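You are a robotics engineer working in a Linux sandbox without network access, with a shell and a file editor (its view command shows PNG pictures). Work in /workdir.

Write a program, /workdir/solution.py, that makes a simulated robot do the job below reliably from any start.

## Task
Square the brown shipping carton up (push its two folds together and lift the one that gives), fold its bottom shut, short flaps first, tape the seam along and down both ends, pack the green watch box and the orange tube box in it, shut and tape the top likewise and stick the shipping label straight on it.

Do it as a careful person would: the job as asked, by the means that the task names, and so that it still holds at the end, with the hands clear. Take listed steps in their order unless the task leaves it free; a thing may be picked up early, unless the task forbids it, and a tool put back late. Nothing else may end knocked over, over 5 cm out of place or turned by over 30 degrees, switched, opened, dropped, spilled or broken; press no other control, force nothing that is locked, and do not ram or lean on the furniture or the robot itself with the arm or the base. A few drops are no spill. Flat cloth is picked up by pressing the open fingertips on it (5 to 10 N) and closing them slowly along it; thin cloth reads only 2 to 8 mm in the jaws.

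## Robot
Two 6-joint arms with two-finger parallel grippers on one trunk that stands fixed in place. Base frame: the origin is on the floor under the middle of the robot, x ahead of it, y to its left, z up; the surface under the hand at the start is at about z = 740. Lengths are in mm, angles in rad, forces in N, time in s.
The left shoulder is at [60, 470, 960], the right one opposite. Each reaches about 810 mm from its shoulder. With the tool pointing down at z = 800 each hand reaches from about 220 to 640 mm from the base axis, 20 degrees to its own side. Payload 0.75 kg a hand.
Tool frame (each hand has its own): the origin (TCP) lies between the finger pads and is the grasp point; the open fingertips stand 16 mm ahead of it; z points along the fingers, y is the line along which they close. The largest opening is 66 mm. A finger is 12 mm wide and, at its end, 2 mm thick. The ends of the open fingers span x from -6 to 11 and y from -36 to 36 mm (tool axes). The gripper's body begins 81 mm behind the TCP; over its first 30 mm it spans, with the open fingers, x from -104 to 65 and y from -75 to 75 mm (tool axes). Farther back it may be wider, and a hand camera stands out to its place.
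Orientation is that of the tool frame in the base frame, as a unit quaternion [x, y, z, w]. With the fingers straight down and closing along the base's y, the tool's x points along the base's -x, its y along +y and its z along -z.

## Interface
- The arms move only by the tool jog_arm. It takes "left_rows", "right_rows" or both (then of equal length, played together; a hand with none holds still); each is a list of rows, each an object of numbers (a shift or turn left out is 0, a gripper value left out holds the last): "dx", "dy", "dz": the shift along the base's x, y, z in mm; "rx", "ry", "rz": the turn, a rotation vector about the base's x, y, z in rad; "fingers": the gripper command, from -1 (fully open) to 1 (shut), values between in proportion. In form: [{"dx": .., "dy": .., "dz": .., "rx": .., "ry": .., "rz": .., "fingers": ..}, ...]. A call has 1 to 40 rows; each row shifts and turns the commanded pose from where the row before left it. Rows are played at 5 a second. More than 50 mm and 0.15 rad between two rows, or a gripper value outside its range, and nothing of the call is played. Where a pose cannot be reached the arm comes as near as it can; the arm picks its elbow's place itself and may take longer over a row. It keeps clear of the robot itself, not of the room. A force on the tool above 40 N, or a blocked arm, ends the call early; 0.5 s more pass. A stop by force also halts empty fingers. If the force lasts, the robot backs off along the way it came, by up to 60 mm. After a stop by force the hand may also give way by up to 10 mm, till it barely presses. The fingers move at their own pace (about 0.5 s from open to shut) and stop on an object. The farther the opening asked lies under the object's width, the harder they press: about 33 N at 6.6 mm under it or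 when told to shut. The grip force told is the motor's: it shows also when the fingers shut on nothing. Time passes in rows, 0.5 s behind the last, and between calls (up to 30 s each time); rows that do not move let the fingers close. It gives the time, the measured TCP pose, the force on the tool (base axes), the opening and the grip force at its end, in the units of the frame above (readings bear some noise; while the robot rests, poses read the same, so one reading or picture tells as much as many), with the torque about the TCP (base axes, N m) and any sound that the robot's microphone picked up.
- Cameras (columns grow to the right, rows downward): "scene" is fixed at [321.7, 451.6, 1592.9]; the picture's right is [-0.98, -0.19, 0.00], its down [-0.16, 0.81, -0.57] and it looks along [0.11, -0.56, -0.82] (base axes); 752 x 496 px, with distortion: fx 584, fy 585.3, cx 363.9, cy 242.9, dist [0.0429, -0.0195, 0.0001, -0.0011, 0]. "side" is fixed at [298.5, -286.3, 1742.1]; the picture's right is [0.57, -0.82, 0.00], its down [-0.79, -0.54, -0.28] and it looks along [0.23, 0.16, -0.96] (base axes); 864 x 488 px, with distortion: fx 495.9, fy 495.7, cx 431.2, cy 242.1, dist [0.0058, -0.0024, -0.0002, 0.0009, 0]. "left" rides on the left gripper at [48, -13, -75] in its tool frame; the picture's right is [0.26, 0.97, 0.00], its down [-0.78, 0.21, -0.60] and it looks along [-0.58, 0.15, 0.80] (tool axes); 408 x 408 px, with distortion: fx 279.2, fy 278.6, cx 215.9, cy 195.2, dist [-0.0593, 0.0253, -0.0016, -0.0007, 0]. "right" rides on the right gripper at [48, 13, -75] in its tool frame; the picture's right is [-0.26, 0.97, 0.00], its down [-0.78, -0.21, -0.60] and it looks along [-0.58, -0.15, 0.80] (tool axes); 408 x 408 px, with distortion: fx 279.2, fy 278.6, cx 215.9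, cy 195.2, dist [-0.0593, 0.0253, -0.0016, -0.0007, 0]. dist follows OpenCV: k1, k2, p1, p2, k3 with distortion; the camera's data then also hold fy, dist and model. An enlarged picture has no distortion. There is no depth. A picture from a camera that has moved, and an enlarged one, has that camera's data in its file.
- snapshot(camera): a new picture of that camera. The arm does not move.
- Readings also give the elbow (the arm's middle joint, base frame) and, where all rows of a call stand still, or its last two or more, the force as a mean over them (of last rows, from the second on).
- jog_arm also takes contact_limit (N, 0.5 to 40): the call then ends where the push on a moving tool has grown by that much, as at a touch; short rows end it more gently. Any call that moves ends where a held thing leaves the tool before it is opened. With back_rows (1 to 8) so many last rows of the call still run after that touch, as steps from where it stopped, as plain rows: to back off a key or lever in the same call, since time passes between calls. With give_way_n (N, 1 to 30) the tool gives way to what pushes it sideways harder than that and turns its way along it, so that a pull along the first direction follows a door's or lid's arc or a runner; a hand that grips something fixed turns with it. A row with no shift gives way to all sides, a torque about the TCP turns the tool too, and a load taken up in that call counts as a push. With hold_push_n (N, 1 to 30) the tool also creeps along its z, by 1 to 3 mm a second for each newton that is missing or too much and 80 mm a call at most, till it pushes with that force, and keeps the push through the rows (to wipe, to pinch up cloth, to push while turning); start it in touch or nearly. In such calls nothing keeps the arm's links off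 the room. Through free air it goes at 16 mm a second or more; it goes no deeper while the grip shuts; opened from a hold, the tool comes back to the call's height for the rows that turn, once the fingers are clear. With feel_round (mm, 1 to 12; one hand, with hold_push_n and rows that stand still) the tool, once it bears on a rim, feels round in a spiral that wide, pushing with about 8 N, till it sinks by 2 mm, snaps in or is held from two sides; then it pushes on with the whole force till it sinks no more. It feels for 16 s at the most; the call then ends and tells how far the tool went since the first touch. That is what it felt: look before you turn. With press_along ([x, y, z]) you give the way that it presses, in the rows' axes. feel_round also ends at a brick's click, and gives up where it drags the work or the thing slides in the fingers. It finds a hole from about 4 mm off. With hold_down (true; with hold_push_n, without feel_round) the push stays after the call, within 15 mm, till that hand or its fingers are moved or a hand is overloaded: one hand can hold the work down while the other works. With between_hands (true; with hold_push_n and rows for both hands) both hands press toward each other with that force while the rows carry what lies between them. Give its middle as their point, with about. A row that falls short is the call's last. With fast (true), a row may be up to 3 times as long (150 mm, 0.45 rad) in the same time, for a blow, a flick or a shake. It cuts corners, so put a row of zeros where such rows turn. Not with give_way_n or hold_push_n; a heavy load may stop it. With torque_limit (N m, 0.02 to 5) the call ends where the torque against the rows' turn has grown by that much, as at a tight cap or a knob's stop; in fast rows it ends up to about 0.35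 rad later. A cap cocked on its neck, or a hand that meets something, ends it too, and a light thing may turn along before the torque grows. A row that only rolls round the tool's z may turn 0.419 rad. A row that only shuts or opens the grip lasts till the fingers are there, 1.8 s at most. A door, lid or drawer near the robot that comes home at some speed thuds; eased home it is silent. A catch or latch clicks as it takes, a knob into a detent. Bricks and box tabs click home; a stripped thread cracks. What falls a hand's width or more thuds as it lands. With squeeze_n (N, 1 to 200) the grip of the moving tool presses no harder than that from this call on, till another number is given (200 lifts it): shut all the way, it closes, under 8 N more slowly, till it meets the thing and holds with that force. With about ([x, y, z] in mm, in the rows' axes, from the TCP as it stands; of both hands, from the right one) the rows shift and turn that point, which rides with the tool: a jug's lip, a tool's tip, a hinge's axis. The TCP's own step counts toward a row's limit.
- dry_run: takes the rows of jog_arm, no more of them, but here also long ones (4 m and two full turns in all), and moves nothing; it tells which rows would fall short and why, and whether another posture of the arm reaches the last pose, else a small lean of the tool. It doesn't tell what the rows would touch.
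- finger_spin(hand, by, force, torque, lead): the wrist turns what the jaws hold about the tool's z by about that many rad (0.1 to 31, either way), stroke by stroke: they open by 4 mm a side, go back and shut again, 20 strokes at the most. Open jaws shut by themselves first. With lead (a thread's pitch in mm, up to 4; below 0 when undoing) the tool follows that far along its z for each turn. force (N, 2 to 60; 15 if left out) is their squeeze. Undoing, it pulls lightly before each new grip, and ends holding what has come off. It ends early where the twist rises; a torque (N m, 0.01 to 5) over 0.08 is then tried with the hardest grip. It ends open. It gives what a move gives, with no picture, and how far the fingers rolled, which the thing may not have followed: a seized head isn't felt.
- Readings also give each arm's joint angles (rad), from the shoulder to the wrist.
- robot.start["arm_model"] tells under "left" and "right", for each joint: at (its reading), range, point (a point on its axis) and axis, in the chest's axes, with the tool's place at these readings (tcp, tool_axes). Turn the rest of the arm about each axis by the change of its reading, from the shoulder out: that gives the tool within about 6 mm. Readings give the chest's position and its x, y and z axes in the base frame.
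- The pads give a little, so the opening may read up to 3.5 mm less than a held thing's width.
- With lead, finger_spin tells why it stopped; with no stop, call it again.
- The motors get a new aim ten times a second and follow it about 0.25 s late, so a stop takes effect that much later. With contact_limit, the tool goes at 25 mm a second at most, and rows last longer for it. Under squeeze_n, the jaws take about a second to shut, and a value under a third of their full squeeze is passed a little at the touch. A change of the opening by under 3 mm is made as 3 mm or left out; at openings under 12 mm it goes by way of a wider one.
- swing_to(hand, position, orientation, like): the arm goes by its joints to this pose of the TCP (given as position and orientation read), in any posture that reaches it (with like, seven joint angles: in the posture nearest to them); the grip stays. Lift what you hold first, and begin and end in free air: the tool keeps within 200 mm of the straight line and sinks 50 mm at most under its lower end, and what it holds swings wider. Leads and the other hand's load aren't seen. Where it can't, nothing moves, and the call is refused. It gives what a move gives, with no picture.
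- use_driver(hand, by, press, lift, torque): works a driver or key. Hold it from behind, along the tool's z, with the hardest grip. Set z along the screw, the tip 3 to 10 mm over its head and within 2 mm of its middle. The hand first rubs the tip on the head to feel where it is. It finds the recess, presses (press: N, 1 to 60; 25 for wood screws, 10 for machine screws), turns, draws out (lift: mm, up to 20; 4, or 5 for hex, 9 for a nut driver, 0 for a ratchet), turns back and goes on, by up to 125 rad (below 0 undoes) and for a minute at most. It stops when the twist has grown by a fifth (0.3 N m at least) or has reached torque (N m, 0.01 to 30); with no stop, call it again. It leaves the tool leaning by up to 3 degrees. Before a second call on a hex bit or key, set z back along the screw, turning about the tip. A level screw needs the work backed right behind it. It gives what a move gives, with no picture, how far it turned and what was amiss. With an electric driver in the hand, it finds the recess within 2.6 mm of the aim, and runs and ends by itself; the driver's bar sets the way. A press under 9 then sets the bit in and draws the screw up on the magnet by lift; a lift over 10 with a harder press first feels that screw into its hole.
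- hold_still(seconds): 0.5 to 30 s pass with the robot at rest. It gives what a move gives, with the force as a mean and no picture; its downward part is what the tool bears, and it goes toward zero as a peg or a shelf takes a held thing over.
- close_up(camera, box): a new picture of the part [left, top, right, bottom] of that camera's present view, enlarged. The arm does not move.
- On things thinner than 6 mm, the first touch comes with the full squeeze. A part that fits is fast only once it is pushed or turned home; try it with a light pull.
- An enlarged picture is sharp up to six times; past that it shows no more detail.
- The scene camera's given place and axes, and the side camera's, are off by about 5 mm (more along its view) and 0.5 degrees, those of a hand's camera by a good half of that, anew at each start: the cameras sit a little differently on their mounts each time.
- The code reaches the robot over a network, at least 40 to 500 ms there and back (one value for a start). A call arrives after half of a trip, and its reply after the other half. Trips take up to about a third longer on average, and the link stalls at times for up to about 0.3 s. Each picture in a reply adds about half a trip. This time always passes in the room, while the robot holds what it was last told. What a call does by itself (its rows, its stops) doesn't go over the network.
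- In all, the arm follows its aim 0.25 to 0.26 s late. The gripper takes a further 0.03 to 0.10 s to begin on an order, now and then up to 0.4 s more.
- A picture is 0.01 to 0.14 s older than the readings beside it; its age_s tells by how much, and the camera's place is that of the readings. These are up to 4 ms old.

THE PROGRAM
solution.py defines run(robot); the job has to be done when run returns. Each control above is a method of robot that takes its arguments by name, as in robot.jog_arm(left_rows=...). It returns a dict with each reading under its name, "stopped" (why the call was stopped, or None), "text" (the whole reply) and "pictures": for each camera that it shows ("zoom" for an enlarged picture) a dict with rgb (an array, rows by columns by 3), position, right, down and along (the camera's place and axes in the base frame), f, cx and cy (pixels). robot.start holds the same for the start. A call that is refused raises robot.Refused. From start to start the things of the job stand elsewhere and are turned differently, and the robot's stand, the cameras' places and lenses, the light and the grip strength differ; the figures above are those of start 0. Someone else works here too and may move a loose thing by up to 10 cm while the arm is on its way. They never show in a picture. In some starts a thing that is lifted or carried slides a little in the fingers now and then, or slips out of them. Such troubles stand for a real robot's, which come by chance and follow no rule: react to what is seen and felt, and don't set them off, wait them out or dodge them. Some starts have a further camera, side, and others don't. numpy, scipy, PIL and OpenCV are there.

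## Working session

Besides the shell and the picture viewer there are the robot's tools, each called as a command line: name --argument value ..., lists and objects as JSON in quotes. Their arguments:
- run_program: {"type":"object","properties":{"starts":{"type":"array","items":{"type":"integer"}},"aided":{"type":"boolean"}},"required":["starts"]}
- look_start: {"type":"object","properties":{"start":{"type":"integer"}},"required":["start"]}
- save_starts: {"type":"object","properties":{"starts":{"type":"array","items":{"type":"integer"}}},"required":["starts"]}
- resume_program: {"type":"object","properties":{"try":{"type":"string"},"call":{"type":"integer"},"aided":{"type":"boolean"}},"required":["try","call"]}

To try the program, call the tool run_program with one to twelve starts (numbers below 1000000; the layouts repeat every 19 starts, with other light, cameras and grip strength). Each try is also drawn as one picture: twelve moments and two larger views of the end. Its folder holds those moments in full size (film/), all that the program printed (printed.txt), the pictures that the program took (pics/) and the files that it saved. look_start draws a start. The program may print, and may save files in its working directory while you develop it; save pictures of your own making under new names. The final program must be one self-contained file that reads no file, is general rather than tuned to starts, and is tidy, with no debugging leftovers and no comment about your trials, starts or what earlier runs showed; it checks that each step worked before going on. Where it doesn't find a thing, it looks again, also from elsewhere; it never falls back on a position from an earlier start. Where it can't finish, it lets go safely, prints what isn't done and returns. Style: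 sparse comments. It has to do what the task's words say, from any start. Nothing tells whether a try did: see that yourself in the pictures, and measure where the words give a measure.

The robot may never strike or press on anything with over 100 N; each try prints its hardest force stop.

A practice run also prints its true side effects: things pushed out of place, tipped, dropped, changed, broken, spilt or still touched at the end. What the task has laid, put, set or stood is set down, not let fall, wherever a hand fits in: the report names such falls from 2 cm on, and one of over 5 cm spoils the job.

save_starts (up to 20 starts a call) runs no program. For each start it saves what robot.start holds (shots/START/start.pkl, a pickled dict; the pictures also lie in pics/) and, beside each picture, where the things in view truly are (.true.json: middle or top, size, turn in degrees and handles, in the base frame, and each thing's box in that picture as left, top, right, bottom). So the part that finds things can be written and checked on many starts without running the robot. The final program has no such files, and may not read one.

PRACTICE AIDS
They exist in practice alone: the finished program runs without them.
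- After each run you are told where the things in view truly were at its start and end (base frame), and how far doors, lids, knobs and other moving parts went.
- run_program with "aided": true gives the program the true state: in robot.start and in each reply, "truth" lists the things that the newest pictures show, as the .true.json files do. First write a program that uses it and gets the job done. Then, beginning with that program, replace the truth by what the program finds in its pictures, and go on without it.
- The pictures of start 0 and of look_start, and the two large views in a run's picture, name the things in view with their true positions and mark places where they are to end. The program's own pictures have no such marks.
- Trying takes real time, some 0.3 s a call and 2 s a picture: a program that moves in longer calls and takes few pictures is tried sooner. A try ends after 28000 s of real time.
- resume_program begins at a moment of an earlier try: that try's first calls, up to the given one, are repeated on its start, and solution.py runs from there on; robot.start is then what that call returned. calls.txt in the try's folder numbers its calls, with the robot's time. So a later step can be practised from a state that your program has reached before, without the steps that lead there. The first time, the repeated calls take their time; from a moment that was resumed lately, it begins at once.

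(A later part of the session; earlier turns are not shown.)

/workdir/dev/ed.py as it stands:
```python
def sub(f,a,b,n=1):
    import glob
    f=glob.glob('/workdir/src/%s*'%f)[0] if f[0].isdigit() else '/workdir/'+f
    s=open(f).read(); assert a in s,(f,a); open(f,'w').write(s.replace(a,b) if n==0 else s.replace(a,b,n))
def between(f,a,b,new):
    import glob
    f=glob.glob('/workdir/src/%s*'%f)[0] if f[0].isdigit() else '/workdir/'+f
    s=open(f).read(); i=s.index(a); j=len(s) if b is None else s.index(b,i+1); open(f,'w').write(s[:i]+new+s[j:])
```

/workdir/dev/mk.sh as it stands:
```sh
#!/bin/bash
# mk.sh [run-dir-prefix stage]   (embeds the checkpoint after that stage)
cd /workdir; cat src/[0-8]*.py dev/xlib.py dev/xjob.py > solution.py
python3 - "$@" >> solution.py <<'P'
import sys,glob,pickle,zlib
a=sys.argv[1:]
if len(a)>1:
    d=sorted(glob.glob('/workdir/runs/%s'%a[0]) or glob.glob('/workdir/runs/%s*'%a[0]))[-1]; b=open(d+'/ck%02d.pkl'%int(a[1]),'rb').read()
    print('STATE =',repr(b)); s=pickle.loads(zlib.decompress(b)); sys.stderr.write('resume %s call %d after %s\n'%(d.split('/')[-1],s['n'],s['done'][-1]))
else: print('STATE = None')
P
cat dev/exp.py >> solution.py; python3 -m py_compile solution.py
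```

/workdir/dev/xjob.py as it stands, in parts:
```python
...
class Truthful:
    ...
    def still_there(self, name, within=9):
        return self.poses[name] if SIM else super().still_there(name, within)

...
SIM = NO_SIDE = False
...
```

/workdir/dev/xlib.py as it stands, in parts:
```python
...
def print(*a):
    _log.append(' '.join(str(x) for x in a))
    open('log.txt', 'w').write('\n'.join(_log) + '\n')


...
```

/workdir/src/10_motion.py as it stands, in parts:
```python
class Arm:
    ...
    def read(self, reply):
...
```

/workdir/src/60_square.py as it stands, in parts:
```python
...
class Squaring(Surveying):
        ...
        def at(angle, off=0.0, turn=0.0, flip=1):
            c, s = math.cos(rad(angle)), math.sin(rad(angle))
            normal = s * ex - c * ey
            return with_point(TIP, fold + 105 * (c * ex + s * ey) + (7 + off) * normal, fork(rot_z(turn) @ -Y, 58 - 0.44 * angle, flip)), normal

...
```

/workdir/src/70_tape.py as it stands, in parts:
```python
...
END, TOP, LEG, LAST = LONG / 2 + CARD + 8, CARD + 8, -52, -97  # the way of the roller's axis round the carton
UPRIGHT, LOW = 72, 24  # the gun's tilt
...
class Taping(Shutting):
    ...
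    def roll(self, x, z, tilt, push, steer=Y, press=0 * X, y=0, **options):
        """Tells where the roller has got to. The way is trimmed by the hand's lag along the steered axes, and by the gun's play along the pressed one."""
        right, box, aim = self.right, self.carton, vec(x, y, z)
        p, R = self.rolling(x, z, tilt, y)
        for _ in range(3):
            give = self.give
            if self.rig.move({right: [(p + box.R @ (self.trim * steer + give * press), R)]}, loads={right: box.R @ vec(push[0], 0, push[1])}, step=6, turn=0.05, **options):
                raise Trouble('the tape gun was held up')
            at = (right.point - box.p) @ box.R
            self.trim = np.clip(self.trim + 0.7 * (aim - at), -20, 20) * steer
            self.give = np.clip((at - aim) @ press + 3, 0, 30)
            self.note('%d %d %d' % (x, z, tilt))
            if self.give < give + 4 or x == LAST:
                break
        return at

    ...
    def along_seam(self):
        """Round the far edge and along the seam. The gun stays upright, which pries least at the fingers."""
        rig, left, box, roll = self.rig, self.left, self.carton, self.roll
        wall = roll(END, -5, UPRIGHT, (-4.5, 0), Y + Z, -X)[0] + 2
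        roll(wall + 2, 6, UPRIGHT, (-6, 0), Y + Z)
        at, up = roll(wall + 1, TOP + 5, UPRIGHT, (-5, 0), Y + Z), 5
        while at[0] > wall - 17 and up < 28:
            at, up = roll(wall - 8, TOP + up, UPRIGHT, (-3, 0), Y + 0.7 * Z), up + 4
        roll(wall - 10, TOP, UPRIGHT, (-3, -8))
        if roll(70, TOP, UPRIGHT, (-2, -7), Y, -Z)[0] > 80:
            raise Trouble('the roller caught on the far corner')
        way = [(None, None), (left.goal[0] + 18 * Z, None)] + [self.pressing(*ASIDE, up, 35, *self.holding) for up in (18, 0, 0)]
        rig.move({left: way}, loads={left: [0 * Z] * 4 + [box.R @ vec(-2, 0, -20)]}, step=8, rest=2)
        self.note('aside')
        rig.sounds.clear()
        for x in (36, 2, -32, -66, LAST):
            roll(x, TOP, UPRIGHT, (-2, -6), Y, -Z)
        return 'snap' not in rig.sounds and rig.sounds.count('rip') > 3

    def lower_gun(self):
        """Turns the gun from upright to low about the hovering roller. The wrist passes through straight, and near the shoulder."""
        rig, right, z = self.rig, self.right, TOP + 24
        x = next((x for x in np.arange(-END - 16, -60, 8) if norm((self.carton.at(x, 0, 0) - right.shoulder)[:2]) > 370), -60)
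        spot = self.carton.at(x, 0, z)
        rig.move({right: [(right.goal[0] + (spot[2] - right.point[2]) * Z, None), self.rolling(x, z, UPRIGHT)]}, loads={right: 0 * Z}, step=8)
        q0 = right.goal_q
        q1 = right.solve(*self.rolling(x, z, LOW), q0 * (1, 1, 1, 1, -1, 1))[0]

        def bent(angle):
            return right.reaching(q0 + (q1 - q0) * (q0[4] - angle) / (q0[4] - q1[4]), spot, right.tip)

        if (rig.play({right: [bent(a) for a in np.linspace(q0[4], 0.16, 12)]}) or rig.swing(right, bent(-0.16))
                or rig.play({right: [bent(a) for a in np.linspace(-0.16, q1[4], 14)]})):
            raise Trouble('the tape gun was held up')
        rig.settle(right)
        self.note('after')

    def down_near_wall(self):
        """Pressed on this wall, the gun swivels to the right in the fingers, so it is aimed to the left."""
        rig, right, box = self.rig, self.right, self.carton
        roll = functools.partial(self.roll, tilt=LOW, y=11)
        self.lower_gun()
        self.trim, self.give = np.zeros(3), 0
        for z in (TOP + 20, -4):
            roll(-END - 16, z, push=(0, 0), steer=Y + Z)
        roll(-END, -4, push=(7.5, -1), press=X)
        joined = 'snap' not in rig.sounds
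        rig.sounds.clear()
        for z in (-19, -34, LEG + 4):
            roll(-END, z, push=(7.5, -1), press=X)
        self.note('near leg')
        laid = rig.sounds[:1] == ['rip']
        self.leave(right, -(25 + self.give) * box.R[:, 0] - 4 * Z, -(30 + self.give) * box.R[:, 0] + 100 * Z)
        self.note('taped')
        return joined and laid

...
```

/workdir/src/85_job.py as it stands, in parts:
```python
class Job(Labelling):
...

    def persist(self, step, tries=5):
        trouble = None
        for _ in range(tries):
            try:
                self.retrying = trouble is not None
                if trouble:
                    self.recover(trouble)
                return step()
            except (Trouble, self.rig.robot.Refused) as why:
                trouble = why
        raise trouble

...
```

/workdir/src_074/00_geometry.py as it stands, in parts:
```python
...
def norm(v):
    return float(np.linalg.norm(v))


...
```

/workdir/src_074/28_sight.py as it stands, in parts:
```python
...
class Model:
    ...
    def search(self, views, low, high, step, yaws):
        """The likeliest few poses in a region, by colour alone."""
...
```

```bash
cd /workdir && cat src/55_survey.py; grep -n -B3 -A8 "NOTE heard: snap" runs/077_start61/log.txt | cut -c1-130 | sed -n 1,10p
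```

```text
# How each thing looks, the region in which it is sought, the step of the search and the yaws.
SOUGHT = {'flat': (flat_model(), (280, -520), (640, 120), 20, np.arange(0, 180, 8)),
          'leaflet': (leaflet_model(), (650, -520), (960, 120), 20, np.arange(-30, 31, 6)),
          'gun': (gun_model(), (280, -780), (660, -230), 12, np.arange(-64, 65, 8)),
          'label': (label_model(), (440, -160), (720, 360), 10, np.arange(-48, 49, 8)),
          'green': (box_model('green'), (210, -130), (600, 420), 9, np.arange(0, 360, 15)),
          'orange': (box_model('orange'), (210, -130), (600, 420), 8, np.arange(0, 360, 15)),
          'board': (board_model(), (270, -60), (540, 360), 15, np.arange(-40, 41, 8))}
SHAPES = {'flat': block(6 * Z, np.eye(3), (SPAN, 258, 12)), 'leaflet': leaflet_solids(), 'gun': placed(GUN, 29 * Z, np.eye(3)),
          'label': np.concatenate([block(vec(26, 0, FEEDER[2] / 2), np.eye(3), FEEDER), block(FEEDER[2] * Z, np.eye(3), (*LABEL, 2))]),
          'board': block(BOARD[2] / 2 * Z, np.eye(3), BOARD),
          **{name: block((BOARD[2] + size[2] / 2) * Z, np.eye(3), size) for name, size in GOODS.items()}}


class Surveying(Hands):
    def view(self, name, P=None, half=0):
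        cam = self.rig.zoom(name, P, half) if half and name not in HANDS else self.rig.look(name)
        free = free_view(self.rig, cam)
        if name not in self.grey:
            self.grey[name] = table_tone(cam, free)
        return View(cam, free, self.grey[name])

    def views(self, points, least=0.25):
        """Pictures from all cameras that see enough of these points."""
        middle = points.mean(0)
        half = np.linalg.norm(points - middle, axis=1).max() + 70
        near = [h for h in HANDS if norm(self.rig.arms[h].point - middle) < 520]
        return [self.view(name, middle, half) for name in [*self.rig.fixed, *near] if self.share(name, points) >= least]

    def watch(self, arm, points, distance, anew=False, steep=False):
        """Takes the hand to where its camera sees the points and the arm hides few of them from the fixed cameras."""
        postures = view_postures(arm, points.mean(0), distance, self.rng, 0.4 if steep else 0.85) + [arm.goal_q] * (not anew and not steep)
        ways = np.array([norm((q - arm.goal_q) * (3, 3, 2, 1, 1.5, 0.7)) for q in postures])
        picks = np.argsort(abs(ways - 2.5 * anew))[:50]
        gap = clearance(arm, [postures[i] for i in picks], self.around(arm), 66)
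        worth = {i: sum((1.5 if name == arm.name else 1) * self.share(name, points, {arm: postures[i]}) for name in (arm.name, *self.rig.fixed))
                 - 0.12 * abs(ways[i] - 2.5 * anew) for i in picks[gap > 35]}
        if worth and ways[max(worth, key=worth.get)]:
            self.travel(arm, postures[max(worth, key=worth.get)], None if len(arm.held) else OPEN)

    def lay(self, name, pose):
        self.poses[name] = pose
        self.things[name] = placed(SHAPES[name], on_table(pose, 0 * Z), rot_z(pose[2]))

    def match(self, name, views, near=None):
        """The thing's pose in these pictures, first sought near its last place, or None."""
        model, low, high, step, yaws = SOUGHT[name]
        others = [self.things[n] for n in self.poses if n in self.things and n not in (name, 'board') and not {n, name} <= set(GOODS)]
        others.append(above(self.carton.panels(), TABLE + 45) if self.carton else solids())
        views = [view.without(np.concatenate(others)) for view in views]
        for wide in [False] * (near is not None) + [True]:
            guesses = model.search(views, low, high, step, np.radians(yaws)) if wide else [near]
            if name == 'flat' and wide:
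                guesses = [guesses[0], guesses[0] + (0, 0, math.pi)]
            pose, clear, shown = model.fit(views, guesses, 1.5 * step)
            if name in GOODS:  # it may rest on the board, on the table or on both
                fits = {floor: box_model(name, floor).fit(views, [pose], 8) for floor in (9, 4, 0)}
                self.floors[name] = max(fits, key=lambda floor: fits[floor][1] + 0.003 * floor)
                pose, clear, shown = fits[self.floors[name]]
            like = model.resemblance(views, pose)
            self.matched(name, views, pose, clear, shown, like)
            if shown > 0.4 and clear > (0.3 if name == 'leaflet' else 0.38) and like > (0.06 if name in ('leaflet', 'orange') else 0.15):
                return vec(*pose[:2], wrap(pose[2]))
        return None

    def matched(self, *found):
        pass

    def find(self, name, arm, first=0, distance=340):
        """Looks for a thing from where the hands are, and then from elsewhere."""
        _, low, high, _, _ = SOUGHT[name]
        for attempt in range(first, 5):
            if name in self.things and attempt < 2:
                points = self.things[name][:, :8].reshape(-1, 3)
                points = np.vstack([points, (points + points.mean(0)) / 2])
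            else:
                points, distance = grid(*(np.array([low, high]).T * 0.8 + np.add(low, high)[:, None] * 0.1), TABLE + 30, 70), 430
            if attempt:
                self.watch(arm, points, distance, attempt > 1)
            self.seen = self.views(points)
            pose = self.match(name, self.seen, self.poses.get(name))
            if pose is not None:
                self.lay(name, pose)
                return pose
        raise Trouble('the %s is not to be seen' % name)

    def still_there(self, name, within=9):
        """A last look from close by, before the hand closes in."""
        before = self.poses[name]
        pose = self.match(name, self.views(block_edges(self.things[name], 40)[:, :3]), before)
        if pose is not None and (norm((pose - before)[:2]) > within or abs(math.sin(pose[2] - before[2])) > within / 75):
            self.lay(name, pose)
            raise Trouble('the %s has been moved' % name)

    def carton_points(self):
        return inner_points(self.carton.panels()[:8], 90)

    def see_carton(self, arm, bends=True):
        """Measures the opened carton; the hand goes to look, and looks again from elsewhere if need be."""
        for attempt in range(5):
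            points = self.carton_points()
            self.watch(arm, np.vstack([points, WORK[::3]]) if attempt > 1 else points, 400 + 20 * attempt, attempt > 0)
            self.seen = self.views(points)
            for wide in (False, True):
                box, clear, shown = fit_carton(self.seen, self.carton, wide, bends)
                self.fitted(box, clear, shown, arm)
                if clear > 0.31 - 0.02 * attempt and shown > 0.6:
                    self.carton = box
                    return
        raise Trouble('the carton is not to be seen standing')

    def fitted(self, *found):
        pass

    def carton_still_there(self):
        self.seen = self.views(self.carton_points())
        pose, clear, shown = carton_model(self.carton).fit(self.seen, [self.carton.pose], 5)
        self.fitted(self.carton.moved(pose), clear, shown, None)
        if shown > 0.4 and clear < 0.21:
            raise Trouble('the carton has been moved')

    def calibrate(self):
        """Finds the arms' and cameras' errors from pictures of the flat carton."""
        rig = self.rig

        def sight(name, pose, wide):
            cam = self.view(name, on_table(pose, 0 * Z), 270).cam
            found = match_flat(cam, free_view(rig, cam), pose, wide)
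            return [(name, cam, found)] if found else []

        pose = self.poses['flat']
        for _ in range(3):
            sights = [s for name in rig.fixed for s in sight(name, pose, 18)]
            for arm, side in ((self.left, 1), (self.right, -1)):
                target = on_table(pose, side * np.clip(-200 - side * pose[1], 0, 100) * np.sign(math.sin(pose[2])) * X)
                postures = view_postures(arm, target, 335, self.rng)
                self.park(self.other(arm))
                postures = telling_views(arm, [q for q, gap in zip(postures, clearance(arm, postures, self.around(arm), 66)) if gap > 40], 6)
                while postures:
                    self.travel(arm, postures.pop(int(np.argmin([abs(q - arm.goal_q).sum() for q in postures]))), OPEN)
                    sights += sight(arm.name, pose, 48)
            self.watch(self.right, on_table(pose, grid((-170, 170), (-120, 120), 5, 60)), 430)
            now = self.match('flat', [self.view(name) for name in rig.fixed], pose)
            if now is not None and norm((now - pose) * (1, 1, 200)) > 12:
                pose = now
            elif min(sum(name == hand for name, _, _ in sights) for hand in HANDS) >= 4:
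                pose, misfit = self.adjust(pose, sights)
                if max(misfit) < 1.5:
                    return self.lay('flat', pose)
        raise Trouble('the arms could not be measured against the cameras')

    def adjust(self, pose, sights):
        return adjust(self.rig, pose, sights)

    def survey(self):
        rig, left, right = self.rig, self.left, self.right
        self.things = {'table': solids(corners((180, 1100), (-900, 900), (300, TABLE))), 'unseen': solids(corners((180, 1100), (-900, 900), (TABLE, TABLE + 90))),
                       'leaflet': placed(leaflet_solids(500), vec(725, -200, TABLE), np.eye(3))}
        self.park(left)
        for attempt in range(3):
            self.watch(right, WORK, 430, attempt > 0)
            views = [self.view(name) for name in rig.fixed]
            for name in ('flat', 'leaflet'):
                for some in [views] + [[view] for view in views]:  # the cameras do not quite agree yet
                    pose = self.match(name, some)
                    if pose is not None:
                        self.lay(name, pose)
                        break
            if 'flat' in self.poses:
                break
        else:
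            raise Trouble('the flat carton is not to be seen')
        self.calibrate()
        seen = []
        for arm, names, region in ((right, ['gun'], grid((320, 600), (-680, -400), TABLE + 30, 70)),
                                   (left, ['label', 'green', 'orange', 'board'], grid((280, 640), (-20, 300), TABLE + 30, 70))):
            self.watch(arm, region, 420)
            views = self.views(region)
            seen += views
            for name in names:
                pose = self.match(name, views)
                self.lay(name, self.find(name, arm, 1) if pose is None else pose)
        seen += [self.view(name) for name in rig.fixed]
        pose = self.match('leaflet', seen, self.poses.get('leaflet'))
        if pose is not None:
            self.lay('leaflet', pose)
        self.edge = table_edge([view.without(np.concatenate([self.things[name] for name in self.poses])) for view in seen])
        del self.things['unseen']
        self.park(left)
92-      roller [63 12 14] off in gun [  0  -5 -14] turn [-0.8  4.4 -1.1] T [ 0.  -0.2  0.1]
93-36 11 72   t=528 L [13 52  2] [ 3 -2 16] R [31 -1 16] [4 2 5] op 0.0 22.5 [ 369 -191  922] yaw 7 tilt 0 skew 1 [92 90 92 90] [ 
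94-      roller [26 12 14] off in gun [  0  -5 -12] turn [-0.7  3.9 -1.1] T [ 0.2 -0.   0.1]
95:  NOTE heard: snap, rip
96-2 11 72    t=530 L [13 52  2] [ 2 -2 16] R [-2 -3 16] [4 1 5] op 0.0 22.5 [ 369 -191  922] yaw 7 tilt 0 skew 1 [92 90 92 90] [ 
97-      roller [-6  9 14] off in gun [  0  -4 -12] turn [-0.7  4.  -0.9] T [ 0.1 -0.   0.1]
98-  NOTE heard: rip
99--32 11 72  t=532 L [13 52  2] [ 3 -2 15] R [-36  -3  16] [4 1 5] op 0.0 22.5 [ 369 -191  922] yaw 7 tilt 0 skew 1 [92 90 92 90]
100-      roller [-41  12  14] off in gun [  0  -5 -15] turn [-0.8  4.7 -1.2] T [-0.  -0.   0.1]
101-  NOTE heard: rip
```

```bash
cd /workdir && sed -n '/^class Model/,/^def /p' src/28_sight.py; grep -n "still_there(" src/*.py | cut -c1-150; cat > dev/corner2.py <<'E'
import glob,re,sys
# read y / true y at each step of the far wall and corner
for d in sorted(sum((glob.glob('/workdir/runs/%s*'%r) for r in sys.argv[1:]),[])):
    L=open(d+'/log.txt').read().split('\n'); line=''; snd=''
    for a,b in zip(L,L[1:]):
        if a.startswith('  NOTE heard'): snd+=''.join({'rip':'*','snap':'S','thud':'T'}[w] for w in re.findall('rip|snap|thud',a))
        if 'off in gun' in b:
            tag=a.split(' t=')[0].strip(); R=re.search(r' R \[(.*?)\]',a)
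            if tag=='ready': line=d[-2:]; snd=''
            if line and R:
                ro=[float(x) for x in re.search(r'roller \[(.*?)\]',b)[1].split()]; r=[float(x) for x in R[1].split()]
                line+=' %s%d/%d'%(snd+('|' if tag.split()[1:2]==['6'] else ''),r[1],ro[1]); snd=''
                if tag.startswith('2 '): print(line); line=''
E
python3 dev/corner2.py 075 077
```

```text
class Model:
    """A thing's look. patches: (points, weights of the colours there); edges: points and directions; body: blocks that hide its edges."""

    def __init__(self, patches, edges, body=solids()):
        self.patches, self.edges, self.body = patches, edges, body
        self.radius = np.linalg.norm(edges[:, :2], axis=1).max()

    def colour_score(self, views, poses, thin=1):
        total = 0
        for P, weights in self.patches:
            P = P[::thin]
            for view in views:
                image = view.likeness(weights)
                total += np.concatenate([sample(image, view.cam.project(on_table(some, P)), int(thin == 1)).mean(1)
                                         for some in np.array_split(poses, len(poses) // 4000 + 1)])
        return total

    def resemblance(self, views, pose):
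        """The share of the best possible colour score that the thing reaches, where it shows."""
        best = sum((max(0, *[w for name, w in weights.items() if name != 'else']) + weights.get('else', 0))
                   * sample(view.free, view.cam.project(on_table(pose, P)), 0).mean() for P, weights in self.patches for view in views)
        return self.colour_score(views, pose[None])[0] / max(best, 0.05)

    def edge_score(self, views, poses):
        """The edges' clearness, summed over the views, and how much of them shows."""
        total, shown = 0, 0
        for view in views:
            middle = poses[len(poses) // 2]
            E = self.edges[~hidden(rot_z(-middle[2]) @ (view.cam.pos - on_table(middle, 0 * Z)), self.edges[:, :3], self.body)]
            P = on_table(poses, E[:, :3])
            clear, free = view.contrast(P, on_table(poses, E[:, :3] + E[:, 3:]) - P)
            total, shown = total + ((clear - 0.15) * free).mean(1), shown + free.mean(1)
        return total, shown

    def search(self, views, low, high, step, yaws):
        """The likeliest few poses in a region, by colour alone."""
        poses = corners(np.arange(low[0], high[0], step), np.arange(low[1], high[1], step), yaws)
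        score, found = self.colour_score(views, poses, 3), []
        for _ in range(4):
            found.append(poses[score.argmax()])
            score[np.linalg.norm((poses - found[-1]) * (1, 1, self.radius), axis=1) < 3 * step] = -9
        return found

    def fit(self, views, guesses, reach=12.0):
        """The best pose near the guesses, the clearness of its edges there and how much of them shows."""
        fits = []
        for pose in guesses:
            step = reach / 3
            while step > 0.2:
                poses = poses_round(pose, step, step / self.radius, 3 if step > 1.2 else 1)
                edges, shown = self.edge_score(views, poses) if step < 5 else (0, 0)
                score = self.colour_score(views, poses) + 2 * edges
                pose, step = poses[score.argmax()], step / 2
            fits.append((score.max(), pose, edges[score.argmax()] / max(shown[score.argmax()], 0.01), shown[score.argmax()]))
        return max(fits, key=lambda fit: fit[0])[1:]


def grid(x, y, z, step):
src/55_survey.py:89:    def still_there(self, name, within=9):
src/55_survey.py:117:    def carton_still_there(self):
src/60_square.py:39:        self.still_there('flat')
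src/60_square.py:109:        self.still_there('flat')
src/60_square.py:153:        self.still_there('flat')
src/60_square.py:250:        self.carton_still_there()
src/60_square.py:268:            self.carton_still_there()
src/65_shut.py:33:        self.carton_still_there()
src/65_shut.py:61:        self.carton_still_there()
src/65_shut.py:100:        self.carton_still_there()
src/70_tape.py:36:        self.still_there('gun', 14)
src/75_pack.py:95:        self.still_there(name)
src/75_pack.py:212:        self.carton_still_there()
src/80_label.py:34:        self.still_there('label')
57 -1/4 -6/3 *-3/7 *0/9 *-1/7 |3/10 2/9 -2/9 -2/6 -1/6 *3/9 *-3/3 -2/2 *-3/-1 *-2/-3
58 0/4 -3/0 *-2/2 *-2/2 *-2/1 |8/11 5/9 2/8 *1/8 *-4/4 -4/3 *-2/3 *-1/6
58 2/2 -1/0 *-1/0 *-1/1 *0/-1 |11/9 4/5 0/0 0/1 3/6 *4/3 *-4/-3 -4/-3 *-1/-2 *-1/-2
58 0/1 *-2/-2 S*-1/1 *1/0 *1/1 *|8/7 4/4 -1/0 -1/-1 0/1 4/5 7/4 *-5/-7 *-5/-7 *-3/-6 *-1/-4
59 1/0 -4/-3 *-1/2 *0/3 *1/3 *|8/11 6/9 2/8 0/6 1/7 *-5/1 -4/2 *-2/3 *0/4
59 1/0 -3/-3 *0/2 *-1/-1 *2/3 *|10/12 9/12 2/6 0/3 *-6/-7 -6/-5 *-3/-3 *-2/-1
59 2/0 -3/-6 *-2/-3 *0/-2 *1/-2 |10/7 7/6 4/5 *2/1 *-6/-8 -6/-8 *-4/-5 *-2/-2
59 3/1 *-1/1 S*-1/1 *1/4 *0/3 |11/15 *4/7 0/6 -1/8 3/12 2/9 *-3/4 -3/4 *-2/6 *-2/5
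59 0/-6 *-3/-6 S*-3/-6 *-2/-5 *-2/-4 *|7/4 6/5 1/0 *-7/-7 -7/-7 *-5/-6 *-3/-4
61 -2/-3 *-2/-3 *-6/-4 -4/-3 *-2/-2 *|8/9 1/4 -1/3 -2/3 *-4/0 -4/1 *-4/2 *-3/1
61 1/-4 -1/-4 *-1/-4 *-1/-4 *-1/-4 |7/4 3/1 0/-2 -1/-3 *1/0 *-1/-3 -1/-3 *-4/-6 *-2/-3
61 1/16 -1/14 -3/11 *-4/10 *-1/14 |5/20 3/18 -1/14 -2/13 *-6/8 -4/9 *-3/11 *-2/9
61 0/-1 *1/2 *-2/-2 -2/-1 *-2/1 |8/9 *6/7 1/4 *-6/-4 -5/-6 *-4/-4 *-1/-1
61 3/4 -1/1 *0/1 3/5 *4/5 *|11/11 8/9 5/6 *-3/-1 -2/-2 *-3/-1 *-2/-2
62 -1/-3 -2/-2 *-2/-2 *-1/-2 *1/-2 |8/6 7/7 4/6 *2/5 *-4/-4 -4/-3 *-3/-5 *-2/-5
62 -3/-3 *-4/-3 S*-2/-2 *-2/-1 *-2/0 *|7/6 2/3 -1/-1 0/-1 0/-1 *-4/-6 -4/-6 *-2/-3 *-3/-5
64 2/15 -3/10 *0/15 2/16 2/16 |12/25 9/23 4/19 1/16 S*-7/8 -6/9 *-2/12 *0/11
64 3/-1 -2/-2 *0/-1 *2/2 *3/3 |13/11 *7/9 4/6 2/3 *-3/-6 -4/-6 *-2/-6 *-1/-4
64 3/1 0/-1 *2/0 *1/0 *2/1 |13/12 9/12 4/5 *2/5 *-4/-8 -4/-8 *-3/-5 *-2/-4
64 2/3 -4/-1 *1/5 *2/6 *3/6 |14/18 10/12 *4/7 *-6/-4 -5/-4 *-4/-5 *-2/-4
64 2/5 0/5 *0/5 *0/6 *3/9 |10/13 *5/9 1/5 1/6 *-3/-4 -3/-4 *-3/-2 *-2/-4
64 3/5 -1/2 *1/4 *0/3 *1/4 |10/12 9/13 2/7 *1/6 *-3/-3 -3/-3 *-3/-3 *-2/-2
64 0/2 -4/-2 *1/5 *1/5 *1/5 *|13/18 7/11 3/5 *-4/-1 -3/-1 *-2/-1 *-1/-1
64 2/-1 -3/-3 *0/-1 *1/0 *1/1 |13/13 *7/9 2/4 0/1 *-5/-7 -5/-7 *-4/-7 *-3/-6
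64 2/9 -3/5 *0/8 *1/9 *2/12 |14/21 8/17 5/13 3/12 **-5/3 -5/3 *-2/5 *-2/5
64 -1/-1 -4/0 *-1/2 *0/5 *0/6 |12/16 7/12 3/6 *1/5 *-6/-3 -5/-5 *-4/-4 *-2/-2
64 2/7 -2/5 *0/7 *0/6 *2/10 |11/21 10/18 1/9 *1/7 *-4/3 -3/3 *-2/4 *-1/5
65 0/0 -1/2 *-1/2 *-1/3 *-1/4 |8/11 5/8 2/8 *2/5 *-5/-5 -5/-4 *-3/-5 *0/-3
65 -3/-2 -2/0 *-3/0 *-3/-1 *-2/0 *|7/8 3/5 -1/1 -1/1 *-5/-6 *-5/-7 *-5/-7 *-3/-4
65 -3/-1 *-4/-2 S*-3/1 *-2/2 *-3/0 |4/5 *1/4 -3/-1 -1/0 0/1 *-4/-3 -4/-3 *-2/-2 *-2/-1
67 -3/-6 -4/-6 *-4/-6 *-1/-4 *-3/-5 |4/2 3/1 1/-1 0/-2 *0/-2 *-5/-7 -4/-6 *-3/-8 *-2/-8
67 2/-1 0/-1 *-1/-2 *-3/-5 *-1/-2 |8/6 9/7 1/-2 *-1/-3 *-4/-7 -4/-7 *-4/-9 *-2/-7
67 -1/-2 -4/-3 *-2/-1 *-1/-2 *-1/-2 |6/6 7/6 3/2 *1/-1 *-6/-9 -6/-9 *-4/-6 *-1/-6
67 0/0 -1/0 *-3/-3 *-2/-1 *1/3 |6/7 2/3 -1/2 *-1/2 *-3/-8 -3/-6 *-3/-6 *-1/-4
67 2/1 *1/2 S*0/-1 *0/1 *0/1 |9/9 *4/5 0/1 -2/2 3/6 6/7 *-3/-2 -3/-5 *-3/-5 *-2/-5
67 0/-2 *-1/-4 S*-1/-3 *0/-2 *1/-1 *|8/5 6/4 2/0 3/1 *-4/-8 -4/-8 *-2/-5 *-2/-5
61 0/6 -2/6 *-2/7 *-3/6 *1/10 |7/16 4/13 -1/12 -1/12 0/14 2/17 -2/12 -1/12 -1/12 S*-3/9
61 -1/2 1/6 *-1/3 -2/0 *-1/2 |6/12 4/10 1/4 *-1/3 *-3/-1 -4/-2 *-3/-1 *-1/1
61 4/4 3/4 *0/0 *-1/-2 *1/1 |9/8 7/8 3/4 *2/5 *-2/-3 -3/-5 *-3/-4 *-3/-4
61 0/0 -1/-1 *-1/-1 *-2/0 *-1/0 |7/6 5/6 1/4 *0/2 *-4/-7 -4/-7 *-6/-8 *-4/-5
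```

```bash
cd /workdir && python3 - <<'E'
exec(open('dev/ed.py').read())
sub('55',"def still_there(self, name, within=9):","def still_there(self, name, within=9, turn=0.12):")
sub('55',"> within / 75):","> turn):")
sub('dev/xjob.py',"""    def still_there(self, name, within=9):
        return self.poses[name] if SIM else super().still_there(name, within)""","""    def still_there(self, name, *a):
        return self.poses[name] if SIM else super().still_there(name, *a)""")
sub('70',"self.still_there('gun', 14)","self.still_there('gun', 17, 0.35)")
sub('85',"def persist(self, step, tries=5):","def persist(self, step, tries=8):")
sub('70',"""self.right, TOP + 24
        x = next((x for x in np.arange(-END - 16, -60, 8) if norm((self.carton.at(x, 0, 0) - right.shoulder)[:2]) > 370), -60)""",
"""self.right, TOP + 20
        x = next((x for x in np.arange(-END - 16, LAST, 5) if norm((self.carton.at(x, 0, 0) - right.shoulder)[:2]) > 368), LAST)""")
sub('70',"tilt=LOW, y=11)","tilt=LOW, y=8)")
sub('70',"for z in (TOP + 20, -4):","for z in (TOP + 16, -4):")
sub('70',"""        roll(wall + 2, 6, UPRIGHT, (-6, 0), Y + Z)
""","""        self.trim -= 10 * Y  # as the wall's push ends, the arm springs to the left
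        roll(wall + 2, 6, UPRIGHT, (-6, 0), Y + Z)
        self.trim -= 3 * Y
""")
sub('70',"""        if roll(70, TOP""","""        self.trim += 5 * Y
        if roll(70, TOP""")
sub('70',"np.clip(self.trim + 0.7 * (aim - at), -20, 20)","np.clip(self.trim + 0.7 * (aim - at), -25, 25)")
E
sed -n '/def along_seam/,/def lower_gun/p' src/70_tape.py; dev/mk.sh 075_start61 3
```

```text
    def along_seam(self):
        """Round the far edge and along the seam. The gun stays upright, which pries least at the fingers."""
        rig, left, box, roll = self.rig, self.left, self.carton, self.roll
        wall = roll(END, -5, UPRIGHT, (-4.5, 0), Y + Z, -X)[0] + 2
        self.trim -= 10 * Y  # as the wall's push ends, the arm springs to the left
        roll(wall + 2, 6, UPRIGHT, (-6, 0), Y + Z)
        self.trim -= 3 * Y
        at, up = roll(wall + 1, TOP + 5, UPRIGHT, (-5, 0), Y + Z), 5
        while at[0] > wall - 17 and up < 28:
            at, up = roll(wall - 8, TOP + up, UPRIGHT, (-3, 0), Y + 0.7 * Z), up + 4
        roll(wall - 10, TOP, UPRIGHT, (-3, -8))
        self.trim += 5 * Y
        if roll(70, TOP, UPRIGHT, (-2, -7), Y, -Z)[0] > 80:
            raise Trouble('the roller caught on the far corner')
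        way = [(None, None), (left.goal[0] + 18 * Z, None)] + [self.pressing(*ASIDE, up, 35, *self.holding) for up in (18, 0, 0)]
        rig.move({left: way}, loads={left: [0 * Z] * 4 + [box.R @ vec(-2, 0, -20)]}, step=8, rest=2)
        self.note('aside')
        rig.sounds.clear()
        for x in (36, 2, -32, -66, LAST):
            roll(x, TOP, UPRIGHT, (-2, -6), Y, -Z)
        return 'snap' not in rig.sounds and rig.sounds.count('rip') > 3

    def lower_gun(self):resume 075_start61 call 210 after fold the near short flap of the bottom
```

resume_program --try "075_start61" --call 210 --aided true

```text
start 61: the program ran to its end; ended at 1182 s after 524 calls; force stops 0; side effects: none; picture: runs/078_start61/film.png
truly, at the start (base frame, mm): brown shipping carton middle [382.0, -276.0, 742.0], turned -83.0 degrees; green watch box middle [401.0, -6.0, 770.0], turned -123.0 degrees; brown shipping carton inside top [335.0, -282.0, 818.0], turned -83.0 degrees; orange tube box middle [261.0, 107.0, 764.0], turned 10.0 degrees; shipping label middle [517.0, -24.0, 815.0], turned -107.0 degrees; order board middle [336.0, 26.0, 744.0], turned -78.0 degrees; brown shipping carton back wall middle [399.0, -425.0, 751.0], turned to 178.0 degrees (shut 90.0, open 0.0); brown shipping carton back bottom flap middle [309.0, -436.0, 751.0], turned to 0.0 degrees (shut 90.0, open 0.0); brown shipping carton right wall middle [403.0, -455.0, 744.0], turned to 2.0 degrees (shut 90.0, open 0.0); brown shipping carton back top flap middle [490.0, -415.0, 751.0], turned to 0.0 degrees (shut 90.0, open 0.0); brown shipping carton left wall middle [379.0, -246.0, 748.0], turned to 2.0 degrees (shut 90.0, open 0.0); brown shipping carton right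 bottom flap middle [316.0, -465.0, 744.0], turned to -0.0 degrees (shut 90.0, open 0.0); brown shipping carton front bottom flap middle [291.0, -287.0, 742.0], turned to 0.0 degrees (shut 90.0, open 0.0); brown shipping carton left bottom flap middle [292.0, -257.0, 748.0], turned to 0.0 degrees (shut 90.0, open 0.0); brown shipping carton right top flap middle [490.0, -445.0, 744.0], turned to -0.0 degrees (shut 90.0, open 0.0); brown shipping carton front top flap middle [473.0, -266.0, 742.0], turned to 0.0 degrees (shut 90.0, open 0.0)
truly, at the end (base frame, mm): brown shipping carton middle [364.0, -111.0, 869.0], turned 178.0 degrees; green watch box middle [401.0, -6.0, 770.0], turned -123.0 degrees; brown shipping carton inside top [361.0, -188.0, 916.0], turned 178.0 degrees; orange tube box middle [261.0, 107.0, 764.0], turned 10.0 degrees; shipping label middle [517.0, -24.0, 815.0], turned -107.0 degrees; brown shipping carton back bottom flap middle [361.0, -227.0, 922.0], turned to 90.3 degrees (shut 90.0, open 0.0); brown shipping carton right bottom flap middle [293.0, -186.0, 918.0], turned to 90.0 degrees (shut 90.0, open 0.0); brown shipping carton front bottom flap middle [362.0, -150.0, 922.0], turned to 89.8 degrees (shut 90.0, open 0.0); brown shipping carton back wall middle [359.0, -265.0, 869.0], turned to 89.8 degrees (shut 90.0, open 0.0); brown shipping carton right wall middle [255.0, -185.0, 869.0], turned to 90.2 degrees (shut 90.0, open 0.0); brown shipping carton left bottom flap middle [430.0, -191.0, 918.0], turned to 90.0 degrees (shut 90.0, open 0.0); brown shipping carton left wall middle [468.0, -192.0, 869.0], turned to 90.2 degrees (shut 90.0, open 0.0); brown shipping carton back top flap middle [359.0, -265.0, 778.0],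 turned to 0.4 degrees (shut 90.0, open 0.0); brown shipping carton right top flap middle [255.0, -185.0, 782.0], turned to -0.0 degrees (shut 90.0, open 0.0); brown shipping carton front top flap middle [364.0, -112.0, 778.0], turned to 1.3 degrees (shut 90.0, open 0.0); brown shipping carton left top flap middle [468.0, -192.0, 782.0], turned to 0.0 degrees (shut 90.0, open 0.0)
truly, parts that move: brown shipping carton back wall turns from 90 (shut) to 0 (open) degrees: 178 at the start, 89.8 to 178 on the way, 89.8 at the end; brown shipping carton back bottom flap turns from 90 (shut) to 0 (open) degrees: 0 at the start, -42.2 to 90.3 on the way, 90.3 at the end; brown shipping carton right wall turns from 90 (shut) to 0 (open) degrees: 2 at the start, 2 to 90.2 on the way, 90.2 at the end; brown shipping carton back top flap turns from 90 (shut) to 0 (open) degrees: 0 at the start, -1.5 to 5.8 on the way, 0.4 at the end; brown shipping carton left wall turns from 90 (shut) to 0 (open) degrees: 2 at the start, 2 to 90.2 on the way, 90.2 at the end; brown shipping carton right bottom flap turns from 90 (shut) to 0 (open) degrees: -0 at the start, -0 to 90.2 on the way, 90 at the end; brown shipping carton front bottom flap turns from 90 (shut) to 0 (open) degrees: 0 at the start, -1.4 to 90.3 on the way, 89.8 at the end; brown shipping carton left bottom flap turns from 90 (shut) to 0 (open) degrees: 0 at the start, 0 to 90.2 on the way, 90 at the end
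```

```bash
cd /workdir && dev/lg "" "^==|TROUBLE|GAVE|VISION|TAPE|askew|force on|thud" | cut -c1-200; python3 dev/tapes.py 078; python3 dev/corner2.py 078
```

```text
#### 078_start61
== 4 fold the long flaps of the bottom and tape them t=336 calls 210 cpu 0
TROUBLE the tape gun was held up
  NOTE heard: thud, thud / stopped in row 5 (right hand): the held thing left the tool; the commanded pose is now the measured one
TROUBLE something slipped out of the right hand
TROUBLE the right hand was held up (out of reach)
TROUBLE the right hand was held up (out of reach)
TROUBLE the right hand was held up (out of reach)
TROUBLE the right hand was held up (out of reach)
TROUBLE the right hand was held up (out of reach)
GAVE UP the right hand was held up (out of reach)
61 4 |**** 70:2/0  asid:3/0 ***** -97:-5/-9  !! the tape gun was held up
61 -1/-4 0/-3 *-3/-6 -4/-6 *-2/-4 |-3/-4 -5/-3 -5/-4 -5/-3 *-1/-2 *2/0 3/0 *-2/-7 *-4/-8
```

```bash
cd /workdir && sed -n '/^-97 11/,$p' runs/078_start61/log.txt | cut -c1-250 | head -70
```

```text
-97 11 72  t=466 L [14 50  2] [ 3 -3 16] R [-100   -5   15] [3 2 3] op 0.0 22.1 [ 369 -204  922] yaw 5 tilt 0 skew -0 [90 90 90 90] [ 0  4  0 -2]
      roller [-102   -9   13] off in gun [ 2 -3  4] turn [ 0.1 -0.7 -1.1] T [-0.  -0.1  0.2]
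  NOTE right hand out of reach, approached as far as the arm can: row 9 (row 9: the arm would meet the robot's body; short by 5.0 mm and 0.035 rad)
TROUBLE the tape gun was held up
trouble    t=470 L [14 50  2] [ 3 -2 15] R [-96  -5  39] [ 0  0 -2] op 0.0 22.1 [ 369 -204  922] yaw 5 tilt 0 skew -0 [90 90 90 90] [ 0  4  0 -2]
      roller [-99   2  40] off in gun [-2 -4 -6] turn [-0.1  0.5 -1.1] T [-0.1  0.2  0. ]
  NOTE heard: snap
  NOTE heard: thud, thud / stopped in row 5 (right hand): the held thing left the tool; the commanded pose is now the measured one
TROUBLE something slipped out of the right hand
trouble    t=479 L [14 51  3] [ 2 -2  1] op 0.0 0.0 [ 369 -206  922] yaw 5 tilt 0 skew -0 [90 90 90 90] [ 0  3  0 -1]
  fit  views 3 clear 0.26 shown 3.0 err [ 2 -1  0] 1 skew 3 [0 0 0 0]
  fit  views 3 clear 0.26 shown 3.0 err [ 2 -1  0] 1 skew 3 [0 0 0 0]
  fit  views 3 clear 0.29 shown 3.0 err [ 1 -1  0] 0 skew 3 [0 0 0 0]
  fit  views 3 clear 0.29 shown 3.0 err [ 1 -1  0] 0 skew 3 [0 0 0 0]
  fit  views 3 clear 0.28 shown 3.0 err [ 2 -1  0] 0 skew 3 [0 0 0 0]
seen       t=508 R [-16 -99 133] [0 2 2] op 0.0 65.8 [ 369 -206  922] yaw 5 tilt 0 skew -0 [90 90 90 90] [ 0  2  0 -1]
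  choose left carry room 20.0 (1,) [ 0.91  0.7   1.63  2.25  0.75 -2.57]
  choose right carry room 20.0 (-1,) [-0.14  0.47  2.12  1.15  1.5  -2.63]
  fit? views 3 clear 0.29 shown 1.1 err [ 3 -1  0] 0 skew 3 [0 0 0 0]
squeezed   t=528 L [ -1  79 -22] [-3 12  2] R [  2 -79 -21] [ 4 -8 -3] op 65.8 65.8 [ 369 -207  922] yaw 6 tilt 0 skew -0 [90 90 90 90] [0 1 0 0]
over       t=530 L [ -1  79 -21] [ 3  3 -3] R [  2 -78 -21] [ 3 -6 -3] op 66.0 65.8 [ 369 -186  927] yaw -0 tilt 2 skew -0 [90 90 90 90] [ 0 -1  0  0]
down       t=531 L [  0  79 -21] [-1  7  2] R [  2 -78 -21] [ 1 -8  2] op 65.8 65.8 [ 370 -187  924] yaw -0 tilt 1 skew -0 [90 90 90 90] [ 0 -1  0  0]
  fit  views 3 clear 0.28 shown 2.8 err [ 2 -2  0] 0 skew 3 [0 0 0 0]
  fit  views 3 clear 0.28 shown 2.8 err [ 2 -2  0] 0 skew 3 [0 0 0 0]
  fit  views 3 clear 0.25 shown 3.0 err [ 1 -2  0] 2 skew 3 [0 0 0 0]
  fit  views 3 clear 0.25 shown 3.0 err [ 1 -2  0] 2 skew 3 [0 0 0 0]
  fit  views 3 clear 0.27 shown 3.0 err [ 1 -2  0] 2 skew 3 [0 0 0 0]
seen       t=558 R [ -47 -197  260] [-3 -1 -4] op 65.8 65.8 [ 370 -186  922] yaw -0 tilt 0 skew -0 [90 90 90 90] [ 0 -1  0  0]
  choose left push room 20.0 (12, -1) [1.05 0.74 1.06 0.53 0.48 0.87]
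  choose right push room 20.0 (0, 1) [ 0.33  0.12  2.01  0.92  1.   -0.31]
  fit? views 2 clear 0.27 shown 1.2 err [2 0 0] 2 skew 3 [0 0 0 0]
fold 90 90 t=572 L [-6 19  6] [ 1 -1  1] R [ 21 -22   5] [1 0 2] op 0.0 0.0 [ 370 -186  922] yaw -0 tilt 0 skew -0 [90 90 90 90] [ 0 -1  0  0]
fold 90 90 t=573 L [-6 19  6] [1 0 1] R [ 21 -22   5] [ 1 -1  2] op 0.0 0.0 [ 370 -186  922] yaw -0 tilt 0 skew -0 [90 90 90 90] [ 0 -1  0  0]
fold 90 90 t=573 L [-6 19  5] [ 0 -1  2] R [ 20 -22   5] [0 0 0] op 0.0 0.0 [ 370 -186  922] yaw -0 tilt 0 skew -0 [90 90 90 90] [ 0 -1  0  0]
fold 90 90 t=574 L [-6 19  5] [0 0 1] R [ 20 -23   5] [0 0 1] op 0.0 0.0 [ 370 -186  922] yaw -0 tilt 0 skew -0 [90 90 90 90] [ 0 -1  0  0]
fold 90 90 t=575 L [-6 19  5] [ 2 -1  1] R [ 20 -23   4] [ 0 -1  1] op 0.0 0.0 [ 370 -186  922] yaw -0 tilt 0 skew -0 [90 90 90 90] [ 0 -1  0  0]
fold 90 90 t=576 L [-6 19  4] [ 0 -1  3] R [ 20 -23   4] [1 0 1] op 0.0 0.0 [ 370 -186  922] yaw -0 tilt 0 skew -0 [90 90 90 90] [ 0 -1  0  0]
fold 90 90 t=577 L [-6 19  4] [0 0 1] R [ 20 -23   4] [ 1 -1  2] op 0.0 0.0 [ 370 -186  922] yaw -0 tilt 0 skew -0 [90 90 90 90] [ 0 -1  0  0]
fold 90 90 t=578 L [-7 19  4] [0 0 2] R [ 20 -22   4] [0 0 2] op 0.0 0.0 [ 370 -186  922] yaw -0 tilt 0 skew -0 [90 90 90 90] [ 0 -1  0  0]
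fold 90 90 t=578 L [-7 19  4] [0 0 1] R [ 20 -22   4] [ 1 -1  2] op 0.0 0.0 [ 370 -186  922] yaw -0 tilt 0 skew -0 [90 90 90 90] [ 0 -1  0  0]
fold 90 90 t=579 L [-7 19  3] [0 1 1] R [ 20 -22   4] [-1 -1 -1] op 0.0 0.0 [ 370 -186  922] yaw -0 tilt 0 skew -0 [90 90 90 90] [ 0 -1  0  0]
fold 90 90 t=580 L [-7 19  3] [0 1 1] R [ 20 -22   3] [0 0 1] op 0.0 0.0 [ 370 -186  922] yaw -0 tilt 0 skew -0 [90 90 90 90] [ 0 -1  0  0]
fold 90 90 t=581 L [-7 19  3] [0 0 0] R [ 20 -22   3] [ 0 -1  1] op 0.0 0.0 [ 370 -186  922] yaw -0 tilt 0 skew -0 [90 90 90 90] [ 0 -1  0  0]
fold 90 90 t=582 L [-7 19  3] [-1  0  2] R [ 19 -22   3] [0 0 1] op 0.0 0.0 [ 370 -186  922] yaw -0 tilt 0 skew -0 [90 90 90 90] [ 0 -1  0  0]
folded     t=583 L [-7 19  2] [ 1 -2  8] R [ 19 -23   2] [0 0 7] op 0.0 0.0 [ 370 -186  922] yaw -0 tilt 0 skew -0 [90 90 90 90] [ 0 -1  0  0]
palm       t=587 L [ -9 -21   2] [-2  6  8] R [ 19 -23   2] [-1  0  7] op 0.0 0.0 [ 370 -186  922] yaw -1 tilt 0 skew -0 [90 90 90 90] [ 0 -1  0  0]
  fit  views 3 clear 0.29 shown 2.7 err [ 2 -1  0] 1 skew 3 [0 0 0 0]
  fit  views 3 clear 0.30 shown 2.7 err [ 2 -2  0] 1 skew 3 [0 0 0 0]
  fit  views 3 clear 0.28 shown 2.6 err [ 2 -2  0] 1 skew 3 [0 0 0 0]
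  fit  views 3 clear 0.28 shown 2.6 err [ 2 -2  0] 1 skew 3 [0 0 0 0]
  fit  views 3 clear 0.29 shown 2.7 err [ 2 -2  0] 1 skew 3 [0 0 0 0]
seen       t=605 L [ -9 -22   2] [-2  2  8] R [ -75 -153  257] [0 0 1] op 0.0 65.8 [ 370 -186  922] yaw -0 tilt 0 skew -0 [90 90 90 90] [ 0 -1  0  0]
  match gun     [ 355 -681]    9 views 4 clear -0.12 shown 2.1 like -1.00 err [-208 -421] 106
  match gun     [ 533 -279]  -46 views 4 clear 0.41 shown 1.3 like 0.99 err [-30 -20] 51
  MOVED gun [30. 20.] yaw -97 tilt 0 z 769.0 t=618
  NOTE right hand out of reach, approached as far as the arm can: row 12 (row 12: the arm would meet the other arm; short by 8.0 mm and 0.035 rad)
  NOTE right hand out of reach, approached as far as the arm can: row 1 (row 1: the arm would meet the other arm; short by 31.0 mm and 0.087 rad)
  NOTE right hand out of reach, approached as far as the arm can: row 1 (row 1: the arm would meet the other arm; short by 32.0 mm and 0.087 rad)
TROUBLE the right hand was held up (out of reach)
trouble    t=622 L [ -7 -23   2] [-3  2  7] R [195 -86  -6] [12 -2 14] op 0.0 63.8 [ 356 -191  922] yaw -3 tilt 0 skew -0 [90 90 90 90] [ 0 -1  0  1]
  NOTE left hand out of reach, approached as far as the arm can: row 4 (row 4: the arm would meet the other arm; short by 12.0 mm and 0.0 rad)
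  fit  views 3 clear 0.25 shown 3.0 err [ 1 -3  0] 1 skew 3 [0 0 0 0]
  fit  views 3 clear 0.25 shown 3.0 err [ 1 -2  0] 2 skew 3 [0 0 0 0]
  fit  views 3 clear 0.25 shown 2.9 err [ 2 -2  0] 2 skew 3 [0 0 0 0]
  fit  views 3 clear 0.25 shown 2.9 err [ 2 -2  0] 2 skew 3 [0 0 0 0]
  fit  views 3 clear 0.27 shown 3.0 err [-1 -2  0] 1 skew 3 [0 0 0 0]
seen       t=658 R [-163  -58  224] [ 0 -2 -2] op 0.0 65.8 [ 349 -185  922] yaw -3 tilt 0 skew -0 [90 90 90 90] [ 0  2  0 -1]
  choose left carry room 20.0 (1,) [ 0.84  0.69  1.64  2.03  0.88 -2.47]
  choose right carry room 20.0 (-1,) [-0.11  0.35  2.39  1.32  1.39 -2.75]
  fit? views 3 clear 0.21 shown 1.1 err [1 1 0] 1 skew 3 [0 0 0 0]
```

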